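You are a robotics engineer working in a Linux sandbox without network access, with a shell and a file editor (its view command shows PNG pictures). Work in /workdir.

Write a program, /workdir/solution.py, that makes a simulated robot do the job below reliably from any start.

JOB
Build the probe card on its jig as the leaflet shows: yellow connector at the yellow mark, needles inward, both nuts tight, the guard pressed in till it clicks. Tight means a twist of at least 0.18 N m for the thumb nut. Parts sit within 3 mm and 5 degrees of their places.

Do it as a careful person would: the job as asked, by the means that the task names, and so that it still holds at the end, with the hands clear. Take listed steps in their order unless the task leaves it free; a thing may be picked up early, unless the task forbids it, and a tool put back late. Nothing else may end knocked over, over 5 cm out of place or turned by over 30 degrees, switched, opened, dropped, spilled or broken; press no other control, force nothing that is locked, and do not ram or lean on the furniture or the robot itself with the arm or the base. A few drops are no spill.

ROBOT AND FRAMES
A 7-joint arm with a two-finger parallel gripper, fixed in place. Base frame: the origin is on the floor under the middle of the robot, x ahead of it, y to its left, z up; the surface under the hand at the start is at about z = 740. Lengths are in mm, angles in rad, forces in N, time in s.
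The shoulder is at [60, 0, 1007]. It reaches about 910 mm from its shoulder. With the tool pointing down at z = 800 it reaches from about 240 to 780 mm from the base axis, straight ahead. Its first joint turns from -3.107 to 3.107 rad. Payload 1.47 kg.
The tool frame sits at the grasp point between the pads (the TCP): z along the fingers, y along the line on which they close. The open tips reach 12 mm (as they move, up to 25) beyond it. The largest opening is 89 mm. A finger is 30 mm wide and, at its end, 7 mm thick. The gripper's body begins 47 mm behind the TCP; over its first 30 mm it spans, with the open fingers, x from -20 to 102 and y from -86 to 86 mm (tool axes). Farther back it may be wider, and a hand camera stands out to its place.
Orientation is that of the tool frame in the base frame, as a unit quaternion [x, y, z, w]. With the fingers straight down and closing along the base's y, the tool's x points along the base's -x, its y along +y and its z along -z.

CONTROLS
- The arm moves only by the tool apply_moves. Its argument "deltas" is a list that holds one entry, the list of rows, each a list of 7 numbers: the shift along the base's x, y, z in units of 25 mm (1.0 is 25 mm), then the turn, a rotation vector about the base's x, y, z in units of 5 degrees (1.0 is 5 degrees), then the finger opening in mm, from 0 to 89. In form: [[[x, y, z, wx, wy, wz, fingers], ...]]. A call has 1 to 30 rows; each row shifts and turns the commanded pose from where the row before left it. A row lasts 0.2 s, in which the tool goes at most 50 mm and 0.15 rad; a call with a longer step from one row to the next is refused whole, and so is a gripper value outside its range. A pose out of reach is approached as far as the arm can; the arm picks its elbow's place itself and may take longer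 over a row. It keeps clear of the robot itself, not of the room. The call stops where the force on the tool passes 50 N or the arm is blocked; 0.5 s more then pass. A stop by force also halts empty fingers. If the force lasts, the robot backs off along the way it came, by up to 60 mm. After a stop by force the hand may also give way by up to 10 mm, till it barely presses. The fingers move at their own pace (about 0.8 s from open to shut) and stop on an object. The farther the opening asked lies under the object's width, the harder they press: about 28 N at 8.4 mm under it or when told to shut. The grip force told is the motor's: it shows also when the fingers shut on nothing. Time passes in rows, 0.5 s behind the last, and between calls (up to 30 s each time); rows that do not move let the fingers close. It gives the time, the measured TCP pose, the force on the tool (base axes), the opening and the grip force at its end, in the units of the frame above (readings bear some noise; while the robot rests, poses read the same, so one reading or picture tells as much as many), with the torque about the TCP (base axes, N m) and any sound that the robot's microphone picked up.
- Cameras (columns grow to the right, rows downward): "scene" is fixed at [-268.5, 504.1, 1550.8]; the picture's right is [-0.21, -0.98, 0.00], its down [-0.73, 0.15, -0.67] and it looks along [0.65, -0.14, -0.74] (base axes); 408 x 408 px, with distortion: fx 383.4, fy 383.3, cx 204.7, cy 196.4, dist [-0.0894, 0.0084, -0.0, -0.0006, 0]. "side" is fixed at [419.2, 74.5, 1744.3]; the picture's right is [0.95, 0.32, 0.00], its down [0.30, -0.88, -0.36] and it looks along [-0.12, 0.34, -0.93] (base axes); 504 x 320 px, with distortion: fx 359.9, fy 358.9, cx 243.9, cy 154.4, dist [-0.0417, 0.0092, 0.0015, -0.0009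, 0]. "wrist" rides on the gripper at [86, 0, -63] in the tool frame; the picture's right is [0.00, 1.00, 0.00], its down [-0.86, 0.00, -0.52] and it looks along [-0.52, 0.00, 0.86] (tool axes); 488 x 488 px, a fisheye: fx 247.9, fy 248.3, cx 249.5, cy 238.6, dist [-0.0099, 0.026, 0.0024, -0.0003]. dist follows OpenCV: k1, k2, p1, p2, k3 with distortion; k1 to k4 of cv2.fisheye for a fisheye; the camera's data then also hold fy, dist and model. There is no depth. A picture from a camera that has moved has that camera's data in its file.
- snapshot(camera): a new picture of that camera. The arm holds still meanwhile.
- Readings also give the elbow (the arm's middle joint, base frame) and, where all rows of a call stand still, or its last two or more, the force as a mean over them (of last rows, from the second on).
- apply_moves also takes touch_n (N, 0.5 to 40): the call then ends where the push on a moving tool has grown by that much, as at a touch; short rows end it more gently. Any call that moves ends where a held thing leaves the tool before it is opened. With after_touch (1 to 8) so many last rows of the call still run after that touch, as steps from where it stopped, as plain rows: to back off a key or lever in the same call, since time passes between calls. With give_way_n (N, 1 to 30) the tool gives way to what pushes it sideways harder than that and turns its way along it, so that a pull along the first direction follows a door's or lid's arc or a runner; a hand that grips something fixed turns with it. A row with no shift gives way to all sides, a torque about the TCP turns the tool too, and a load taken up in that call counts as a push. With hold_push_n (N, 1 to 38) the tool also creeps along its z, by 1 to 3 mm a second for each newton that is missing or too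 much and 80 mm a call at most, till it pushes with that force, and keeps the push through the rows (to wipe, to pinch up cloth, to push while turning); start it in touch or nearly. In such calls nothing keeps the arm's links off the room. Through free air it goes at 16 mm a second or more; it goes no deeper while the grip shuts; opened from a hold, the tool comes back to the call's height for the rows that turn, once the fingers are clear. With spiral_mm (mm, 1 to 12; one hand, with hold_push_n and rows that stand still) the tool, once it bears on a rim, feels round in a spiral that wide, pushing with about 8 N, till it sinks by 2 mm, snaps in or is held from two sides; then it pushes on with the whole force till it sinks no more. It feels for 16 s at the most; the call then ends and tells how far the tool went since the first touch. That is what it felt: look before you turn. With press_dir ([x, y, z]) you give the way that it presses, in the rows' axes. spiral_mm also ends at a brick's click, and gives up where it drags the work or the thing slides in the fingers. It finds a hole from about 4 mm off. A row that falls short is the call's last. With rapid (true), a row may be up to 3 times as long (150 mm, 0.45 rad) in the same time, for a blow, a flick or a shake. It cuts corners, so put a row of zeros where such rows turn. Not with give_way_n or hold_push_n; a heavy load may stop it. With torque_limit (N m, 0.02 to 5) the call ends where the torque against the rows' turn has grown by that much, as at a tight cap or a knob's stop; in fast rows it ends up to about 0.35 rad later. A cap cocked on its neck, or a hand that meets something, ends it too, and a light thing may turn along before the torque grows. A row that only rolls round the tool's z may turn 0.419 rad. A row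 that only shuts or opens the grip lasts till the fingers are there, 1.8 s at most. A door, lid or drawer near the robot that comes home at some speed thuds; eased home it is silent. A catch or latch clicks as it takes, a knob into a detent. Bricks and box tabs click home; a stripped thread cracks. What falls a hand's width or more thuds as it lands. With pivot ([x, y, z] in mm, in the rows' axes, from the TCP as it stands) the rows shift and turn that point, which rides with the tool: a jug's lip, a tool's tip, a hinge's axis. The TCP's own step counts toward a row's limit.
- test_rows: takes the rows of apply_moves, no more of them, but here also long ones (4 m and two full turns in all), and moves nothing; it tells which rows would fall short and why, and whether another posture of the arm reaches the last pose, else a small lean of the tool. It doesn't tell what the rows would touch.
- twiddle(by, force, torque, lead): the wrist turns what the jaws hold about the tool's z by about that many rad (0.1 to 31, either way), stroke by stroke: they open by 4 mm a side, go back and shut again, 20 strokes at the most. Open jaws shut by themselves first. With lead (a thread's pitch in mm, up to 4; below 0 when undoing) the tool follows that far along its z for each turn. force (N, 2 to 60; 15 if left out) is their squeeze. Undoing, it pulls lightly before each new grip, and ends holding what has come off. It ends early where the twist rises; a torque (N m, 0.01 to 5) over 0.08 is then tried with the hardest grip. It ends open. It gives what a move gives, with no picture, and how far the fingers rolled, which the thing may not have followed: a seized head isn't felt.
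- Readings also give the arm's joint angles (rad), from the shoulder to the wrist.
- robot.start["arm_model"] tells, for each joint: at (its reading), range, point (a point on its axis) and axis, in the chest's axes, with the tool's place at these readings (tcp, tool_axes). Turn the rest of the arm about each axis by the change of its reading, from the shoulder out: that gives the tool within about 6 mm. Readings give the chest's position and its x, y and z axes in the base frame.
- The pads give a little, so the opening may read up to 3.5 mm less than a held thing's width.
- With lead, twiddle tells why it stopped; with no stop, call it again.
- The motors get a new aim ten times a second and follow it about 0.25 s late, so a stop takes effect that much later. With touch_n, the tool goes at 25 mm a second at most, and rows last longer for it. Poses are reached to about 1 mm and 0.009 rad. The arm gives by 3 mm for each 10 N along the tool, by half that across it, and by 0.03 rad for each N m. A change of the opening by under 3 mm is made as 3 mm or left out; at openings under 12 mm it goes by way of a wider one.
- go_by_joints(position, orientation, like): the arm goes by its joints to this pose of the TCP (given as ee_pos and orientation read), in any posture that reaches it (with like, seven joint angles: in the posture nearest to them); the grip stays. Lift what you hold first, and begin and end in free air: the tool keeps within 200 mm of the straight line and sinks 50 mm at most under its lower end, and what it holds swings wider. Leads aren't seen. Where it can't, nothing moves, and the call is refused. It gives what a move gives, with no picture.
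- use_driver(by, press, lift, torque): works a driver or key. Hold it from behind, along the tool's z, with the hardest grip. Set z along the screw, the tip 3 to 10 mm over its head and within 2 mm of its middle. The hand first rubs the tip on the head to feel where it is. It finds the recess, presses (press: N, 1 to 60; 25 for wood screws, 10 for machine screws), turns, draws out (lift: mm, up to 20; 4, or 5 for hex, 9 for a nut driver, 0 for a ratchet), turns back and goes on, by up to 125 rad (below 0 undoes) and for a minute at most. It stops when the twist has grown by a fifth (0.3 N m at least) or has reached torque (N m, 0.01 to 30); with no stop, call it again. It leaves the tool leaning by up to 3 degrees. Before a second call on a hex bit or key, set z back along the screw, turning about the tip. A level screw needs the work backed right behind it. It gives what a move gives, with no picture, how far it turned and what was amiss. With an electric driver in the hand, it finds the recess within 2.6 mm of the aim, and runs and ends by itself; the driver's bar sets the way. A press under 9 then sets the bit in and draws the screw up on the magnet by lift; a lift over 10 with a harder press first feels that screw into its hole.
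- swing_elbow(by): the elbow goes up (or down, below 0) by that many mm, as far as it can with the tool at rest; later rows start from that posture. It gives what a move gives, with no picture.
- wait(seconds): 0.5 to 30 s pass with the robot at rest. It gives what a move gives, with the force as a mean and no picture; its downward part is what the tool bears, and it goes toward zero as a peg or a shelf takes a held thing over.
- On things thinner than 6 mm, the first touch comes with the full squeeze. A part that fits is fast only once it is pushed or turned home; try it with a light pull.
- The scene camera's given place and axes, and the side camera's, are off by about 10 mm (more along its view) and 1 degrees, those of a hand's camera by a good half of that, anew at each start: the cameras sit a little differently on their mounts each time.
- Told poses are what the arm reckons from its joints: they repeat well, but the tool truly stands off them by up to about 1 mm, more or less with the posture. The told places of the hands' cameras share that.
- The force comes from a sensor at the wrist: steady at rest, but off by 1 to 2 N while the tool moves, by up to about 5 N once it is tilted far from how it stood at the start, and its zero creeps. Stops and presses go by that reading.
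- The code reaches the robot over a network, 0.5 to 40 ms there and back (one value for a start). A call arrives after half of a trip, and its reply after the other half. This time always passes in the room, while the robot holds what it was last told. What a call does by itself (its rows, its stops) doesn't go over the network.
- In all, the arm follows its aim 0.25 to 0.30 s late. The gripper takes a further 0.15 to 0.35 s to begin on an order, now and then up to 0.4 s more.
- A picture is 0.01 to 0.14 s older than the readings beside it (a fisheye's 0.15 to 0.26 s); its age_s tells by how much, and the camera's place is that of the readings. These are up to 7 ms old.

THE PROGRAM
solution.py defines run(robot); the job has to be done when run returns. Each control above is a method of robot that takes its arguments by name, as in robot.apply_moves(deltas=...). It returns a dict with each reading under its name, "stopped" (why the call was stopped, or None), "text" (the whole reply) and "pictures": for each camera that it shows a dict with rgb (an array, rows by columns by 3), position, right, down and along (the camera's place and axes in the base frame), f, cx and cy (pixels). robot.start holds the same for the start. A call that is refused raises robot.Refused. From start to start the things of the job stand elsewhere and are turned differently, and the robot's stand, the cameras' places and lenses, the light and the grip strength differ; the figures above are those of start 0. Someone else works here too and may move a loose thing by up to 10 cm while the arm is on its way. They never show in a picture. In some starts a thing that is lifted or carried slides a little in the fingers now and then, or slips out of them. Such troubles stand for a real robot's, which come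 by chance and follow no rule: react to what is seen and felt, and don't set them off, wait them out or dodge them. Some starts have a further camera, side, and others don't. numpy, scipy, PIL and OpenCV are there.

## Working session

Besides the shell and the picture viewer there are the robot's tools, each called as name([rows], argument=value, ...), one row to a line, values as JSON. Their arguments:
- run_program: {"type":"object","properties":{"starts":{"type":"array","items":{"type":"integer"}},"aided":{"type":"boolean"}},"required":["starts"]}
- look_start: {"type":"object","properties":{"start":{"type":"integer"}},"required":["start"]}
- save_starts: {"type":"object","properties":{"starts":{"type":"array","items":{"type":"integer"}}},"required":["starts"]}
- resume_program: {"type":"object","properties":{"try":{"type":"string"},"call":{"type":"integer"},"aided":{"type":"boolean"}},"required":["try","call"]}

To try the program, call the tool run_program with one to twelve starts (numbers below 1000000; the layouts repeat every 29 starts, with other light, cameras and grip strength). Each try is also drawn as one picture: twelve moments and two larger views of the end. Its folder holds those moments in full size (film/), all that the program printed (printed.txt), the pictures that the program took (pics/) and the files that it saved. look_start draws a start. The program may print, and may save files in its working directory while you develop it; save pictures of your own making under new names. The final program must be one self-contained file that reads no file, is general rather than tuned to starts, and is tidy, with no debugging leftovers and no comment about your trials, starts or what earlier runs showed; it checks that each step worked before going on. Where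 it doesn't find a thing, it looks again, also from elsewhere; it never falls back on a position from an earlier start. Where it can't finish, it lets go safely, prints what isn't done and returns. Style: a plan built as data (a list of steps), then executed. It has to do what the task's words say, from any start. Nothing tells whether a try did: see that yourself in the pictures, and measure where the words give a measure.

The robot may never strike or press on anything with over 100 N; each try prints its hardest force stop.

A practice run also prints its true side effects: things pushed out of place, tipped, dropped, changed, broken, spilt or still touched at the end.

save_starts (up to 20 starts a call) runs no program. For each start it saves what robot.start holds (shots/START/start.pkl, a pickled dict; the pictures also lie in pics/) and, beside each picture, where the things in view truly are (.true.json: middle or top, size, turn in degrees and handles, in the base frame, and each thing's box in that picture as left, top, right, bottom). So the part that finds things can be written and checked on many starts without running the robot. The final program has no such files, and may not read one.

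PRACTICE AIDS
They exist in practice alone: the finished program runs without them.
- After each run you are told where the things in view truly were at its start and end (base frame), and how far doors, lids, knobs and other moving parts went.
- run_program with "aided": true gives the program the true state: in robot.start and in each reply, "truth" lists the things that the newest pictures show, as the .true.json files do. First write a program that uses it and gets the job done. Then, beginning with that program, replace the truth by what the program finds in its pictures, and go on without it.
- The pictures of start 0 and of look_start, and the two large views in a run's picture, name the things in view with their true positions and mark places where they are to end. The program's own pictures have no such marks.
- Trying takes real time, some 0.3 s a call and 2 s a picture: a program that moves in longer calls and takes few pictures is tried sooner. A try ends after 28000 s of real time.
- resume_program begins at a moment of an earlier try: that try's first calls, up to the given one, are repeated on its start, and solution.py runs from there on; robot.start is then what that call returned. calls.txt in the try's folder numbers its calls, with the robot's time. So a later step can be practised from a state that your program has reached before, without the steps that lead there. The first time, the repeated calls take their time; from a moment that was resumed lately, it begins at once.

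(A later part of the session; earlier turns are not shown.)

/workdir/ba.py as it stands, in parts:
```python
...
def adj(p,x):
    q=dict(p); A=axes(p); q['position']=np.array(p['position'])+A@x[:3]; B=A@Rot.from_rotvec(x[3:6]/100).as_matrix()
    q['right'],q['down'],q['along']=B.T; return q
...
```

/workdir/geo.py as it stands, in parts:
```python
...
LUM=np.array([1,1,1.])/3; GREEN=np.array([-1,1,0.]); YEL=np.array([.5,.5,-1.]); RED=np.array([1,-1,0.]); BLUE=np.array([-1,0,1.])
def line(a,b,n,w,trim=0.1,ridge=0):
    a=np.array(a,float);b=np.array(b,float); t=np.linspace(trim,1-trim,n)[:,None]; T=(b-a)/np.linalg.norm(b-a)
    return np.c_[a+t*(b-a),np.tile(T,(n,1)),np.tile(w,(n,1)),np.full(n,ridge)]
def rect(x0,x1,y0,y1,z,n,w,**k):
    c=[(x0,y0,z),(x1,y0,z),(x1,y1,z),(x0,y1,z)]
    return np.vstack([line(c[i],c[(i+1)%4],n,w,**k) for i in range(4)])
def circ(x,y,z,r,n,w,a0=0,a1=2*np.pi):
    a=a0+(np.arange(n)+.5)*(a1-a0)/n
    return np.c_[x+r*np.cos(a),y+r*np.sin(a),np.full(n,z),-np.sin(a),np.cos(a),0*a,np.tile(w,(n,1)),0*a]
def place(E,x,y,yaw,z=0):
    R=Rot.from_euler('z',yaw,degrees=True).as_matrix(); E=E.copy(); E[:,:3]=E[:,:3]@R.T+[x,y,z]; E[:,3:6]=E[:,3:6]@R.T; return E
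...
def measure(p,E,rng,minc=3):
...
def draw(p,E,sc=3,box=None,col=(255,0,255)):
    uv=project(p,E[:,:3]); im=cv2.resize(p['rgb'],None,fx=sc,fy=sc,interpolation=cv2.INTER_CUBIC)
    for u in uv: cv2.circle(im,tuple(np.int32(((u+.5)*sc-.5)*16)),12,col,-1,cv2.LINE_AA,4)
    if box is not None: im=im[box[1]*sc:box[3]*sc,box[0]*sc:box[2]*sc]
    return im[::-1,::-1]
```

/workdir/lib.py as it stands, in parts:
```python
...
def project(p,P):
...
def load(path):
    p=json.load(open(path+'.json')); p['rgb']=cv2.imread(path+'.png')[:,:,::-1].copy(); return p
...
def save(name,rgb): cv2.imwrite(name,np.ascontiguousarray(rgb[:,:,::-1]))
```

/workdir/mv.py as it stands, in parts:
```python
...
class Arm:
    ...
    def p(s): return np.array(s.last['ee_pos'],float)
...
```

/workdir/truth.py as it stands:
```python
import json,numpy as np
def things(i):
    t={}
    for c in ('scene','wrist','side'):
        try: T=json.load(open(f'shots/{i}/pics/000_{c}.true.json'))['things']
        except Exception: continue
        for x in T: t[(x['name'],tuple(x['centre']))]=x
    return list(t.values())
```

View /workdir/tmp/a.png

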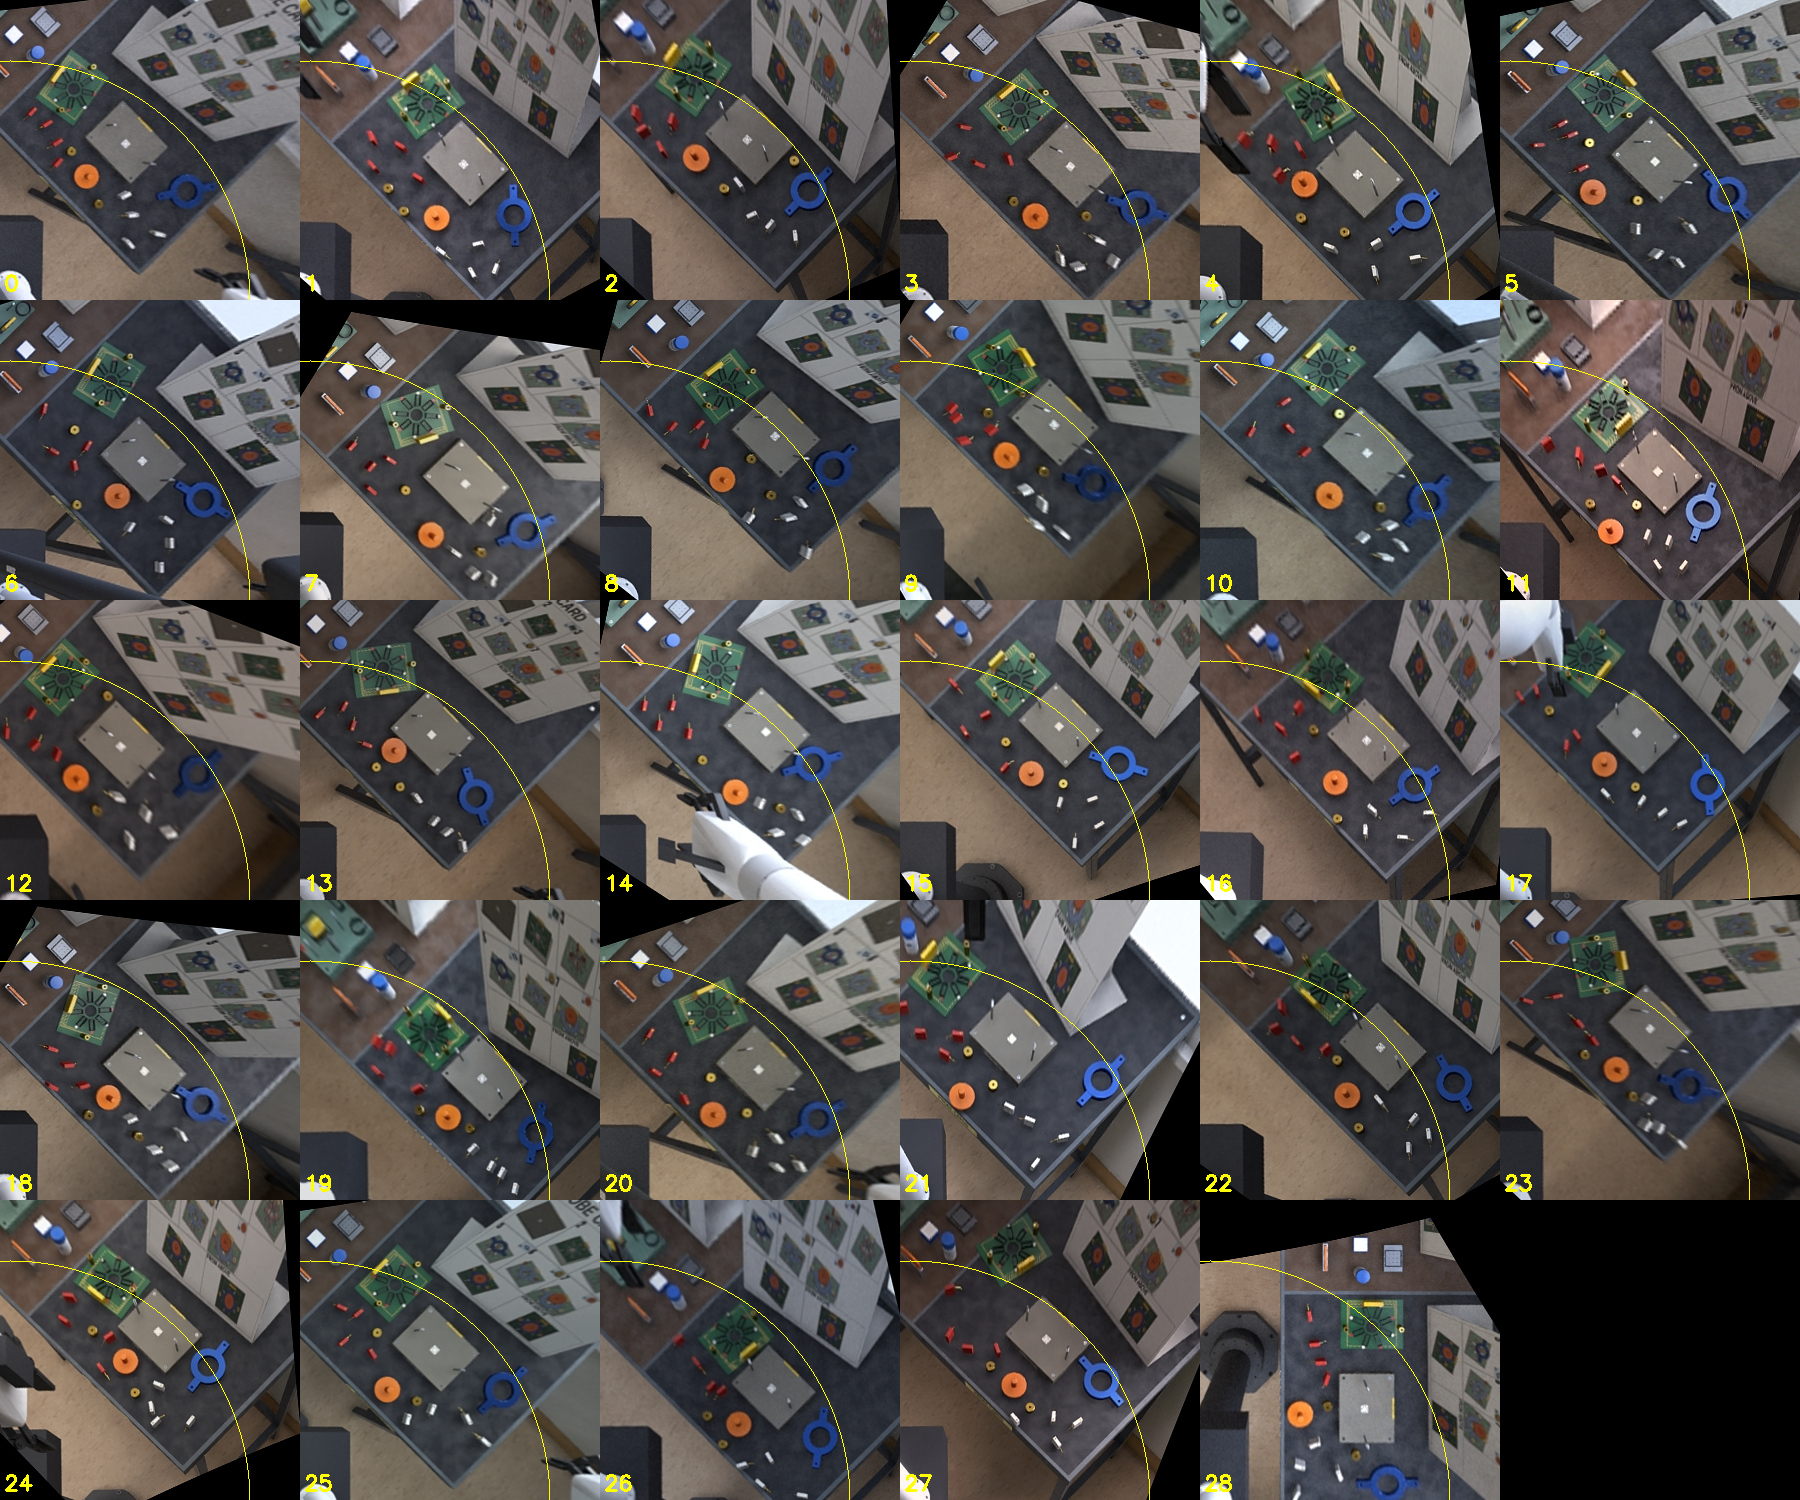

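```bash
cd /workdir; cat > j1.py <<'E'
from lib import *
from truth import *
def top(p,c,z,half,res):
    n=int(2*half/res); g=(np.arange(n)-(n-1)/2)*res; U,V=np.meshgrid(g,g)
    P=np.stack([c[0]+U,c[1]+V,np.full_like(U,z)],-1); uv=project(p,P).astype(np.float32)
    uv[((P-p['position'])@np.array(p['along']))<0.45*np.linalg.norm(P-p['position'],axis=-1)]=-9
    return cv2.remap(p['rgb'].astype(np.float32),uv[...,0],uv[...,1],cv2.INTER_LINEAR),P
def findjig(p):
    res=4; im,P=top(p,(60,0),754,1000,res); L=np.log(im.mean(2)+12); Y=np.clip((np.minimum(im[...,0],im[...,1])-im[...,2])/(im.mean(2)+12),0,1)
    chip=L-cv2.blur(L,(15,15))
    g=np.arange(-37,38)*res; U,V=np.meshgrid(g,g); best=[]
    for a in range(0,360,6):
        c,s=np.cos(np.radians(a)),np.sin(np.radians(a)); x=c*U+s*V; y=-s*U+c*V
        d=np.maximum(np.abs(x)-100,np.abs(y-7)-80); T=(d<0)*1.+((np.abs(x)<10)&(np.abs(y)<10))*1.5; m=(d<18).astype(np.float32)
        T=(T-T[m>0].mean())*m; T/=np.linalg.norm(T); m/=m.sum(); f=lambda I,K:cv2.filter2D(I,-1,K.astype(np.float32))
        var=np.maximum(f(L*L,m)-f(L,m)**2,0)+.003; sc=f(L,T)/np.sqrt(var*(m>0).sum())
        mk=((np.abs(x)<30)&(np.abs(y-84)<5))*1.; ins=(d<-12)*1.; sc=sc+np.minimum(f(Y,mk/mk.sum()-ins/ins.sum()),.2)+np.minimum(cv2.blur(chip,(3,3)),.4)*.5
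        i=np.unravel_index(sc.argmax(),sc.shape); best.append((sc[i],*P[i][:2],a))
    return np.array(max(best))
if __name__=='__main__':
  for i in range(29):
    s=pickle.load(open(f'shots/{i}/start.pkl','rb'))['pictures']; r=[findjig(s[c]) for c in s]
    m=np.median(r,0); print(i,*r,'dist',int(np.hypot(m[1]-60,m[2])),'az',int(np.degrees(np.arctan2(m[2],m[1]-60))))
E
time python3 j1.py
```

```text
0 [  1.29 398.   470.   312.  ] [  1.22 398.   450.   318.  ] [  1.3 398.  462.  312. ] dist 572 az 53
1 [  1.27 526.   398.   312.  ] [  1.26 542.   390.   312.  ] [  1.28 542.   386.   318.  ] dist 620 az 38
2 [  1.18 474.   470.   312.  ] [  1.26 514.   426.   312.  ] [  1.27 498.   422.   312.  ] dist 610 az 44
3 [  1.25 530.   406.   318.  ] [  1.19 510.   422.   312.  ] [  1.29 514.   430.   318.  ] dist 619 az 42
4 [  1.25 510.   362.   312.  ] [  1.24 506.   358.   312.  ] [  1.28 514.   358.   312.  ] dist 575 az 38
5 [  1.21 486.   418.   318.  ] [  0.79 442.   406.   312.  ] [  1.3 442.  430.  318. ] dist 566 az 47
6 [  1.27 446.   418.   312.  ] [  0.84 446.   406.   318.  ] [  1.29 446.   426.   318.  ] dist 568 az 47
7 [  1.17 514.   354.   312.  ] [  1.2 510.  354.  312. ] [  0.7  14.  846.   42. ] dist 572 az 38
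8 [  1.24 546.   494.   312.  ] [  1.23 498.   502.   312.  ] [  1.3 514.  490.  312. ] dist 670 az 47
9 [  1.27 478.   534.   318.  ] [  1.27 474.   530.   312.  ] [  1.22 486.   542.   312.  ] dist 678 az 51
10 [  1.2 518.  446.  318. ] [  1.28 478.   458.   312.  ] [  1.23 466.   446.   312.  ] dist 611 az 46
11 [  1.08 506.   374.   312.  ] [  1.24 506.   350.   312.  ] [  1.29 510.   354.   318.  ] dist 569 az 38
12 [  1.27 382.   470.   318.  ] [  1.27 362.   498.   312.  ] [  1.31 362.   506.   312.  ] dist 582 az 58
13 [  1.24 418.   498.   312.  ] [  1.09 438.   498.   312.  ] [  1.24 430.   518.   312.  ] dist 620 az 53
14 [  1.28 518.   506.   318.  ] [  1.1 506.  490.  312. ] [  1.29 514.   502.   312.  ] dist 676 az 47
15 [  1.28 510.   514.   312.  ] [  1.26 518.   498.   318.  ] [  1.31 498.   502.   318.  ] dist 674 az 48
16 [  1.29 530.   466.   312.  ] [  1.16 518.   498.   318.  ] [  1.31 526.   490.   318.  ] dist 676 az 46
17 [  1.29 442.   494.   312.  ] [  1.23 446.   502.   318.  ] [  1.29 430.   498.   318.  ] dist 627 az 52
18 [  1.19 450.   390.   312.  ] [  1.18 478.   402.   318.  ] [  1.29 470.   390.   318.  ] dist 565 az 43
19 [  1.26 582.   354.   318.  ] [  1.25 570.   350.   318.  ] [   0.79 1042.    210.    132.  ] dist 628 az 33
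20 [  1.27 494.   390.   318.  ] [  1.26 478.   394.   318.  ] [  1.31 478.   386.   318.  ] dist 571 az 43
21 [  1.17 366.   474.   312.  ] [  1.28 378.   430.   312.  ] [  1.3 358.  430.  318. ] dist 527 az 54
22 [  1.26 578.   446.   318.  ] [  1.27 586.   414.   312.  ] [  1.29 590.   422.   318.  ] dist 674 az 38
23 [  1.21 466.   518.   318.  ] [  0.76 474.   526.   318.  ] [  1.28 486.   530.   318.  ] dist 669 az 51
24 [  1.27 510.   494.   318.  ] [  1.17 502.   490.   318.  ] [  1.3 510.  502.  312. ] dist 668 az 47
25 [  1.28 426.   450.   318.  ] [  1.28 406.   458.   312.  ] [  1.3 398.  458.  318. ] dist 574 az 52
26 [  1.27 546.   326.   312.  ] [  1.29 542.   314.   318.  ] [  1.29 550.   314.   318.  ] dist 578 az 32
27 [  1.26 470.   470.   318.  ] [  1.1 478.  458.  318. ] [  1.29 482.   462.   312.  ] dist 623 az 47
28 [  1.27 522.   282.   270.  ] [  1.18 506.   290.   270.  ] [  1.34 514.   290.   270.  ] dist 538 az 32
real	4m3.962s
user	4m2.829s
sys	0m1.006s
```

```bash
cd /workdir; cat > g4.py <<'E'
from g1 import *
import geo
g0,cal,C=pickle.load(open('tmp/g2.pkl','rb'))
# view dependent pocket silhouettes
def fitv(model,g,free,views,rngs=(3,2,1.5)):
    g=dict(g); x=np.array([g[k] for k in free],float)
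    for rng in rngs:
        G0={**g,**dict(zip(free,x))}; ms=[measure(p,model(G0,p),rng) for p in views]
        def res(x):
            G={**g,**dict(zip(free,x))}
            return np.concatenate([np.sum((project(p,model(G,p)[ok,:3])-m[ok])*n[ok],1) for p,(ok,m,n) in zip(views,ms)])
        r=least_squares(res,x,loss='cauchy',f_scale=.3,max_nfev=12); x=r.x
    g.update(zip(free,x)); print({k:round(float(g[k]),2) for k in free},len(r.fun),np.median(np.abs(r.fun)).round(3)); return g
W=np.array([-.5,1,0])
def pockets(g,p):
    E=[]
    for k in range(8):
        for a,b,s in((g['lo'],g['wo'],-1),(g['li'],g['wi'],1)):
            e=place(place(rect(g['r']-a,g['r']+a,-b,b,743,5,W*s,trim=.25),0,0,22.5+45*k+g['da']),g0['bx'],g0['by'],g0['ba'])
            n=np.c_[-e[:,4],e[:,3]]*s; facing=np.sum((p['position'][:2]-e[:,:2])*n,1)>0; e[:,2]=np.where(facing,743+g['z0'],743+g['h']); E.append(e)
    return np.vstack(E)
B=[C[k] for k in('005058','005061','005063','005066','005068','005070','005073','005075','005077')]
g=fitv(pockets,dict(lo=17.6,wo=7.6,li=15.6,wi=5.6,r=43,h=5.5,z0=0,da=0),['lo','wo','li','wi','r','h','da'],B)
conn=lambda g,p:place(rect(-g['w'],g['w'],g['y0'],g['y1'],g['z'],8,YEL),g0['bx'],g0['by'],g0['ba'])
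g=fitv(conn,dict(w=28,y0=66,y1=77,z=761),['w','y0','y1','z'],B,(5,3,2))
stud=lambda g,p:place(np.vstack([circ(s*g['x']+g['dx'],g['y'],g['z'],g['r'],12,LUM) for s in(-1,1)]),g0['jx'],g0['jy'],g0['ja'])
J=[C[k] for k in('005007','005042','005044','005047','005049','005052','005054')]
g=fitv(stud,dict(x=80,dx=0,y=0,z=794,r=2.5),['x','dx','y','z','r'],J,(6,3,2))
ims=[]
for p in J[1:]:
    for s in (-1,1):
        c=place(line((s*80,0,780),(0,0,0),1,LUM,trim=0),g0['jx'],g0['jy'],g0['ja'])[0,:3]; u=project(p,c).astype(int)
        if 30<u[0]<458 and 30<u[1]<300: ims.append(draw(p,stud(g,p),5,(u[0]-30,u[1]-30,u[0]+30,u[1]+30)))
V7={f[-13:-10]:adj(load(f[:-4]),cal) for f in sorted(glob.glob('runs/007_start0/pics/*wrist.png'))[1:]}
def needle(g,p): return place(np.vstack([line((-15,0,740+g['z0']),(-g['x1'],0,740+g['z1']),12,np.array([1,0,-1.]),ridge=1),line((-g['x1'],0,740+g['z1']),(-38,0,740+g['z2']),4,np.array([1,0,-1.]),ridge=1,trim=.25)]),428.98,242.01,7.84,.46)
Pp=[V7[k] for k in('057','059','062')]
g=fitv(needle,dict(z0=13,x1=35,z1=6,z2=1),['z0','z1','z2'],Pp,(6,3,2))
ims2=[draw(p,needle(g,p),5,(190,130,310,250)) for p in Pp]
save('tmp/a.png',np.vstack([np.hstack((ims+ims)[:6]),np.hstack(ims2)]))
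nut=lambda g,p:place(np.vstack([circ(0,0,g['z'],g['r'],30,YEL),circ(0,0,g['hz'],g['hr'],12,-LUM)]),g['x'],g['y'],0)
fitv(nut,dict(z=755,hz=755,r=12.5,hr=3,x=324.3,y=274.4),['z','hz','r','hr','x','y'],[V7[k] for k in('066','068','071')])
E
python3 g4.py
```

```text
{'lo': 17.75, 'wo': 7.8, 'li': 15.47, 'wi': 5.5, 'r': 42.97, 'h': 4.92, 'da': 0.01} 2306 0.252
{'w': 27.81, 'y0': 65.86, 'y1': 77.84, 'z': 758.87} 221 0.155
{'x': 80.03, 'dx': 0.04, 'y': 0.03, 'z': 792.27, 'r': 1.98} 105 0.13
{'z0': 12.71, 'z1': 5.08, 'z2': -4.19} 35 0.24
{'z': 754.55, 'hz': 756.02, 'r': 13.01, 'hr': 3.11, 'x': 324.34, 'y': 274.32} 126 0.168
```

View /workdir/tmp/a.png

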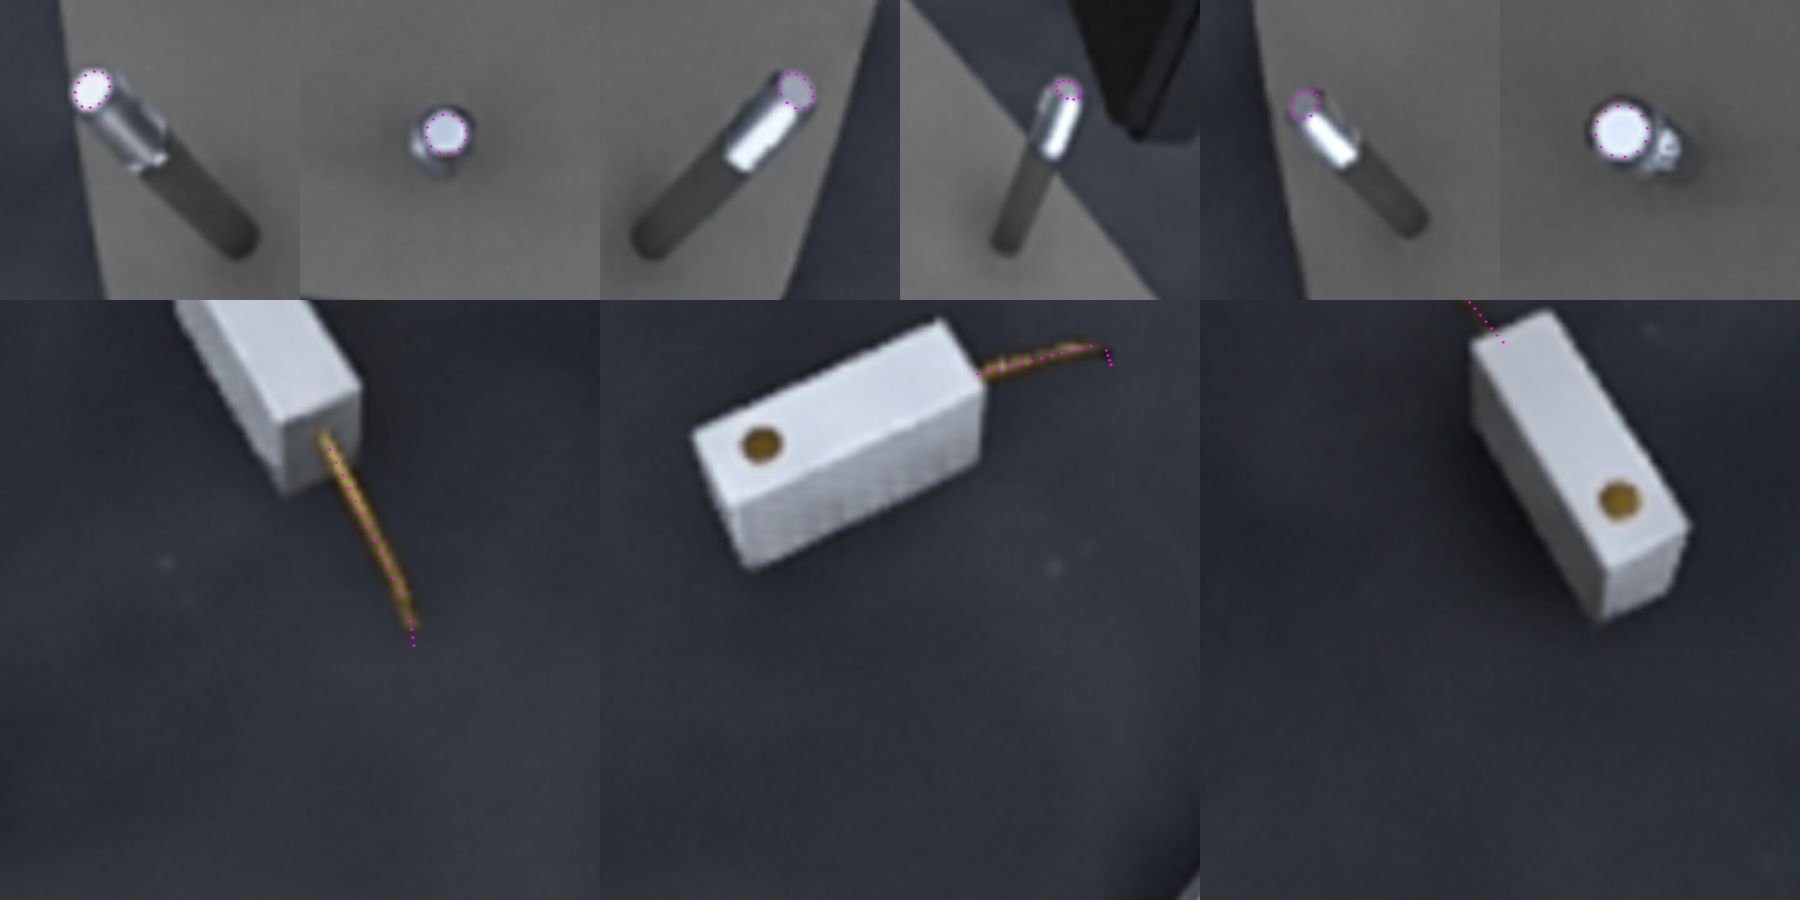

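```bash
cd /workdir; ls; cat lib.py geo.py mv.py truth.py; cat solution.py
```

```text
ba.py
ba2.py
g1.py
g2.py
g3.py
g4.py
geo.py
j1.py
lib.py
mv.py
pics
runs
sheet.py
shots
solution.py
start0
tmp
truth.py
import numpy as np, cv2, pickle, json
from scipy.spatial.transform import Rotation as Rot
np.set_printoptions(precision=2,suppress=True,linewidth=200)
def axes(p): return np.column_stack([p['right'],p['down'],p['along']]).astype(float)
def project(p,P):
    P=np.asarray(P,float); c=(P-np.asarray(p['position']))@axes(p); d=p['dist']
    if p['model']=='fisheye':
        r=np.hypot(c[...,0],c[...,1])+1e-9; th=np.arctan2(r,c[...,2]); t2=th*th
        s=th*(1+t2*(d[0]+t2*(d[1]+t2*(d[2]+t2*d[3]))))/r
        x,y=c[...,0]*s,c[...,1]*s
    else:
        a,b=c[...,0]/c[...,2],c[...,1]/c[...,2]; r2=a*a+b*b; k=1+r2*(d[0]+r2*(d[1]+r2*d[4]))
        x=a*k+2*d[2]*a*b+d[3]*(r2+2*a*a); y=b*k+d[2]*(r2+2*b*b)+2*d[3]*a*b
    return np.stack([p['f']*x+p['cx'],p['fy']*y+p['cy']],-1)
def ray(p,uv):
    uv=np.asarray(uv,float).reshape(-1,1,2); K=np.array([[p['f'],0,p['cx']],[0,p['fy'],p['cy']],[0,0,1]])
    n=(cv2.fisheye.undistortPoints(uv,K,np.array(p['dist'],float)) if p['model']=='fisheye' else cv2.undistortPoints(uv,K,np.array(p['dist'],float))).reshape(-1,2)
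    v=np.c_[n,np.ones(len(n))]@axes(p).T
    return v/np.linalg.norm(v,axis=1,keepdims=True)
def onplane(p,uv,z):
    v=ray(p,uv); o=np.asarray(p['position'],float)
    return o+v*((z-o[2])/v[:,2:3])
def tri(obs):
    A=np.zeros((3,3));b=np.zeros(3)
    for p,uv in obs:
        v=ray(p,uv)[0]; M=np.eye(3)-np.outer(v,v); A+=M; b+=M@p['position']
    return np.linalg.solve(A,b)
def load(path):
    p=json.load(open(path+'.json')); p['rgb']=cv2.imread(path+'.png')[:,:,::-1].copy(); return p
def ortho(p,c,z,half,res,yaw=0):
    n=int(2*half/res); g=(np.arange(n)-(n-1)/2)*res; U,V=np.meshgrid(g,-g)
    cs,sn=np.cos(yaw),np.sin(yaw)
    P=np.stack([c[0]+cs*U-sn*V,c[1]+sn*U+cs*V,np.full_like(U,z)],-1)
    uv=project(p,P).astype(np.float32)
    return cv2.remap(p['rgb'],uv[...,0],uv[...,1],cv2.INTER_CUBIC)
def save(name,rgb): cv2.imwrite(name,np.ascontiguousarray(rgb[:,:,::-1]))
from lib import *
from ba import adj
from scipy.optimize import least_squares
from scipy.ndimage import gaussian_filter1d, map_coordinates
import glob
LUM=np.array([1,1,1.])/3; GREEN=np.array([-1,1,0.]); YEL=np.array([.5,.5,-1.]); RED=np.array([1,-1,0.]); BLUE=np.array([-1,0,1.])
def line(a,b,n,w,trim=0.1,ridge=0):
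    a=np.array(a,float);b=np.array(b,float); t=np.linspace(trim,1-trim,n)[:,None]; T=(b-a)/np.linalg.norm(b-a)
    return np.c_[a+t*(b-a),np.tile(T,(n,1)),np.tile(w,(n,1)),np.full(n,ridge)]
def rect(x0,x1,y0,y1,z,n,w,**k):
    c=[(x0,y0,z),(x1,y0,z),(x1,y1,z),(x0,y1,z)]
    return np.vstack([line(c[i],c[(i+1)%4],n,w,**k) for i in range(4)])
def circ(x,y,z,r,n,w,a0=0,a1=2*np.pi):
    a=a0+(np.arange(n)+.5)*(a1-a0)/n
    return np.c_[x+r*np.cos(a),y+r*np.sin(a),np.full(n,z),-np.sin(a),np.cos(a),0*a,np.tile(w,(n,1)),0*a]
def place(E,x,y,yaw,z=0):
    R=Rot.from_euler('z',yaw,degrees=True).as_matrix(); E=E.copy(); E[:,:3]=E[:,:3]@R.T+[x,y,z]; E[:,3:6]=E[:,3:6]@R.T; return E
def valid(uv):
    u,v=uv.T; return (np.hypot(u-249,v-239)<262)&(u>4)&(u<483)&(v>4)&(v<400)&~((v>280)&((u<172)|(u>325)))
def measure(p,E,rng,minc=3):
    uv=project(p,E[:,:3]); t=project(p,E[:,:3]+E[:,3:6]*.1)-uv; t/=np.linalg.norm(t,axis=1,keepdims=True)
    n=np.c_[t[:,1],-t[:,0]]   # toward the left of the tangent seen from above (inside of ccw outline)
    s=np.arange(-rng-2,rng+2.01,.25); img=p['rgb'].astype(np.float32); pr=0
    for k in (-1,0,1):
        q=(uv[:,None]+n[:,None]*s[None,:,None]+k*t[:,None]).astype(np.float32)
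        pr=pr+cv2.remap(img,q[...,0],q[...,1],cv2.INTER_CUBIC)/3
    f=np.einsum('nsc,nc->ns',pr,E[:,6:9])
    g=np.where(E[:,9:10]>0,-gaussian_filter1d(f,3.5,axis=1,order=2)*16,gaussian_filter1d(f,2.5,axis=1,order=1)*4)
    g=g[:,7:-7]; s=s[7:-7]; i=np.clip(g.argmax(1),1,len(s)-2); r=np.arange(len(g))
    a,b,c=g[r,i-1],g[r,i],g[r,i+1]; ok=(b>minc)&(b>=a)&(b>=c)&valid(uv)
    off=s[i]+.25*.5*(a-c)/np.minimum(a-2*b+c,-1e-6)
    return ok,uv+n*off[:,None],n
def fit(model,g,free,views,rngs=(5,3,2,1.5),cal=None,per=None,sig=(.6,.6,.6,.1,.1,.1)):
    """views: dict name->pic. cal: 6-vector to fit or None"""
    g=dict(g); names=list(views); x=np.r_[[g[k] for k in free],np.zeros(6) if cal is None else cal,np.zeros(6*len(names)) if per else []]; nf=len(free)
    def lens(p,x):
        G={**g,**dict(zip(free,x))}; q=dict(p); q['f']=p['f']+G.get('df',0); q['fy']=p['fy']+G.get('df',0)+G.get('dfy',0); q['cx']=p['cx']+G.get('dcx',0); q['cy']=p['cy']+G.get('dcy',0); q['dist']=np.array(p['dist'])+[G.get('dk1',0)/100,G.get('dk2',0)/100,0,0]; return q
    def cams(x): return [adj(lens(views[k],x),(x[nf:nf+6] if cal is not None else np.zeros(6))+(x[nf+6+6*i:nf+12+6*i] if per else 0)) for i,k in enumerate(names)]
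    for rng in rngs:
        E=model({**g,**dict(zip(free,x))}); ms=[measure(p,E,rng) for p in cams(x)]
        def res(x):
            E=model({**g,**dict(zip(free,x))})
            r=[np.sum((project(p,E[ok,:3])-m[ok])*n[ok],1) for p,(ok,m,n) in zip(cams(x),ms)]
            return np.r_[np.concatenate(r),(x[:nf]-[g[k] for k in free])*.01,x[nf:nf+6]*.001,(x[nf+6:].reshape(-1,6)/sig).ravel()*.3]
        r=least_squares(res,x,loss='soft_l1' if rng>2.5 else 'cauchy',f_scale=.3,max_nfev=12); x=r.x
        print('rng',rng,'n',len(r.fun),'med',np.median(np.abs(r.fun)).round(3))
    g.update(zip(free,x)); print({k:round(float(g[k]),2) for k in free}); print('cal',x[nf:nf+6])
    if per:
        for k,v in zip(names,x[nf+6:].reshape(-1,6)): print(k,v)
    return g,x[nf:nf+6],dict(zip(names,cams(x)))
def draw(p,E,sc=3,box=None,col=(255,0,255)):
    uv=project(p,E[:,:3]); im=cv2.resize(p['rgb'],None,fx=sc,fy=sc,interpolation=cv2.INTER_CUBIC)
    for u in uv: cv2.circle(im,tuple(np.int32(((u+.5)*sc-.5)*16)),12,col,-1,cv2.LINE_AA,4)
    if box is not None: im=im[box[1]*sc:box[3]*sc,box[0]*sc:box[2]*sc]
    return im[::-1,::-1]
import numpy as np, cv2, pickle
from scipy.spatial.transform import Rotation as Rot
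np.set_printoptions(precision=2,suppress=True,linewidth=200)
Z=np.array([0,0,1.])
def hd(y): return np.array([np.cos(np.radians(y)),np.sin(np.radians(y)),0])
def down(yaw,pitch=0):
    return Rot.from_euler('z',yaw,degrees=True)*Rot.from_euler('y',-pitch,degrees=True)*Rot.from_quat([0,1,0,0])
class Arm:
    def __init__(s,robot):
        s.r=robot; s.last=robot.start; s.w=89 if robot.start['finger_force']<5 else 0; s.cp=s.p; s.cR=s.R
    @property
    def p(s): return np.array(s.last['ee_pos'],float)
    @property
    def R(s): return Rot.from_quat(s.last['orientation'])
    def go(s,p=None,R=None,w=None,step=40,rest=0,quiet=False,**kw):
        p=s.cp if p is None else np.array(p,float); R=s.cR if R is None else R
        if w is not None: s.w=w
        d=p-s.cp; rv=(R*s.cR.inv()).as_rotvec()
        n=int(max(1,np.ceil(np.linalg.norm(d)/step),np.ceil(np.linalg.norm(rv)/0.14)))
        rows=[list(d/n/25)+list(np.degrees(rv)/n/5)+[s.w]]*n+[[0]*6+[s.w]]*rest
        s.cp=p; s.cR=R
        for i in range(0,len(rows),30):
            s.last=s.r.apply_moves(deltas=[[[float(x) for x in r] for r in rows[i:i+30]]],**kw)
            if s.last['stopped']: print('STOP',s.last['stopped']); s.cp=s.p; break
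        if not quiet: print('go',p,'->',s.p,'rot err',np.degrees((R*s.R.inv()).as_rotvec()),'w',s.last['width'],s.last['finger_force'],'F',s.last['force'],s.last['ft_torque'],'q',s.last['joint angles'], {k:v for k,v in s.last.items() if k not in('stopped', 'text', 'time', 'ee_pos', 'orientation', 'force', 'ft_torque', 'width', 'finger_force', 'joint angles', 'elbow','chest position', 'chest axes', 'truth', 'pictures')} or '')
        return s.last
    def snap(s,c='wrist'):
        r=s.r.snapshot(camera=c); return r['pictures'][c]
import json,numpy as np
def things(i):
    t={}
    for c in ('scene','wrist','side'):
        try: T=json.load(open(f'shots/{i}/pics/000_{c}.true.json'))['things']
        except Exception: continue
        for x in T: t[(x['name'],tuple(x['centre']))]=x
    return list(t.values())
import numpy as np, cv2, pickle
from scipy.spatial.transform import Rotation as Rot
np.set_printoptions(precision=2,suppress=True,linewidth=200)
Z=np.array([0,0,1.])
def hd(y): return np.array([np.cos(np.radians(y)),np.sin(np.radians(y)),0])
def down(yaw,pitch=0):
    return Rot.from_euler('z',yaw,degrees=True)*Rot.from_euler('y',-pitch,degrees=True)*Rot.from_quat([0,1,0,0])
class Arm:
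    def __init__(s,robot):
        s.r=robot; s.last=robot.start; s.w=89 if robot.start['finger_force']<5 else 0; s.cp=s.p; s.cR=s.R
    @property
    def p(s): return np.array(s.last['ee_pos'],float)
    @property
    def R(s): return Rot.from_quat(s.last['orientation'])
    def go(s,p=None,R=None,w=None,step=40,rest=0,quiet=False,**kw):
        p=s.cp if p is None else np.array(p,float); R=s.cR if R is None else R
        if w is not None: s.w=w
        d=p-s.cp; rv=(R*s.cR.inv()).as_rotvec()
        n=int(max(1,np.ceil(np.linalg.norm(d)/step),np.ceil(np.linalg.norm(rv)/0.14)))
        rows=[list(d/n/25)+list(np.degrees(rv)/n/5)+[s.w]]*n+[[0]*6+[s.w]]*rest
        s.cp=p; s.cR=R
        for i in range(0,len(rows),30):
            s.last=s.r.apply_moves(deltas=[[[float(x) for x in r] for r in rows[i:i+30]]],**kw)
            if s.last['stopped']: print('STOP',s.last['stopped']); s.cp=s.p; break
        if not quiet: print('go',p,'->',s.p,'rot err',np.degrees((R*s.R.inv()).as_rotvec()),'w',s.last['width'],s.last['finger_force'],'F',s.last['force'],s.last['ft_torque'],'q',s.last['joint angles'], {k:v for k,v in s.last.items() if k not in('stopped', 'text', 'time', 'ee_pos', 'orientation', 'force', 'ft_torque', 'width', 'finger_force', 'joint angles', 'elbow','chest position', 'chest axes', 'truth', 'pictures')} or '')
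        return s.last
    def snap(s,c='wrist'):
        r=s.r.snapshot(camera=c); return r['pictures'][c]
def run(robot):
    a=Arm(robot)
    J=np.array([400.5,459.7,0.])
    a.go(J+Z*900,down(-45))
    P=J+hd(45)*45
    a.go(P+Z*800,down(-45))
    for w in (89,70,50,35,25,15,0):
        a.go(P+Z*790,w=w,rest=5)
        r=a.go(P+Z*755,step=2,touch_n=2)
        if w==89: print(r['text'])
        a.go(rest=2); a.go(P+Z*790)
    a.go(P+Z*860,w=0)
    T=np.array([560,450,0.])
    a.go(T+Z*860,down(-45)); a.go(T+Z*775,rest=2); a.go(T+Z*750,step=1,touch_n=2); a.go(T+Z*860,w=89)
    for P in ((603,313),(419,240),(326,275),(290,359)):
        P=np.r_[P,0]
        for y in (-20,-110,-200):
            a.go(P+Z*805+hd(y)*20,down(y),rest=4,quiet=True); a.snap()
        a.go(P+Z*850,down(-100))
    for P in ((290,359),(326,275)):
        P=np.r_[P,0]
        a.go(P+Z*850-hd(10)*80,down(10,30)); a.go(P+Z*790-hd(10)*80,down(10,35),rest=4); a.snap(); a.go(P+Z*850-hd(10)*80,down(10,30))
```

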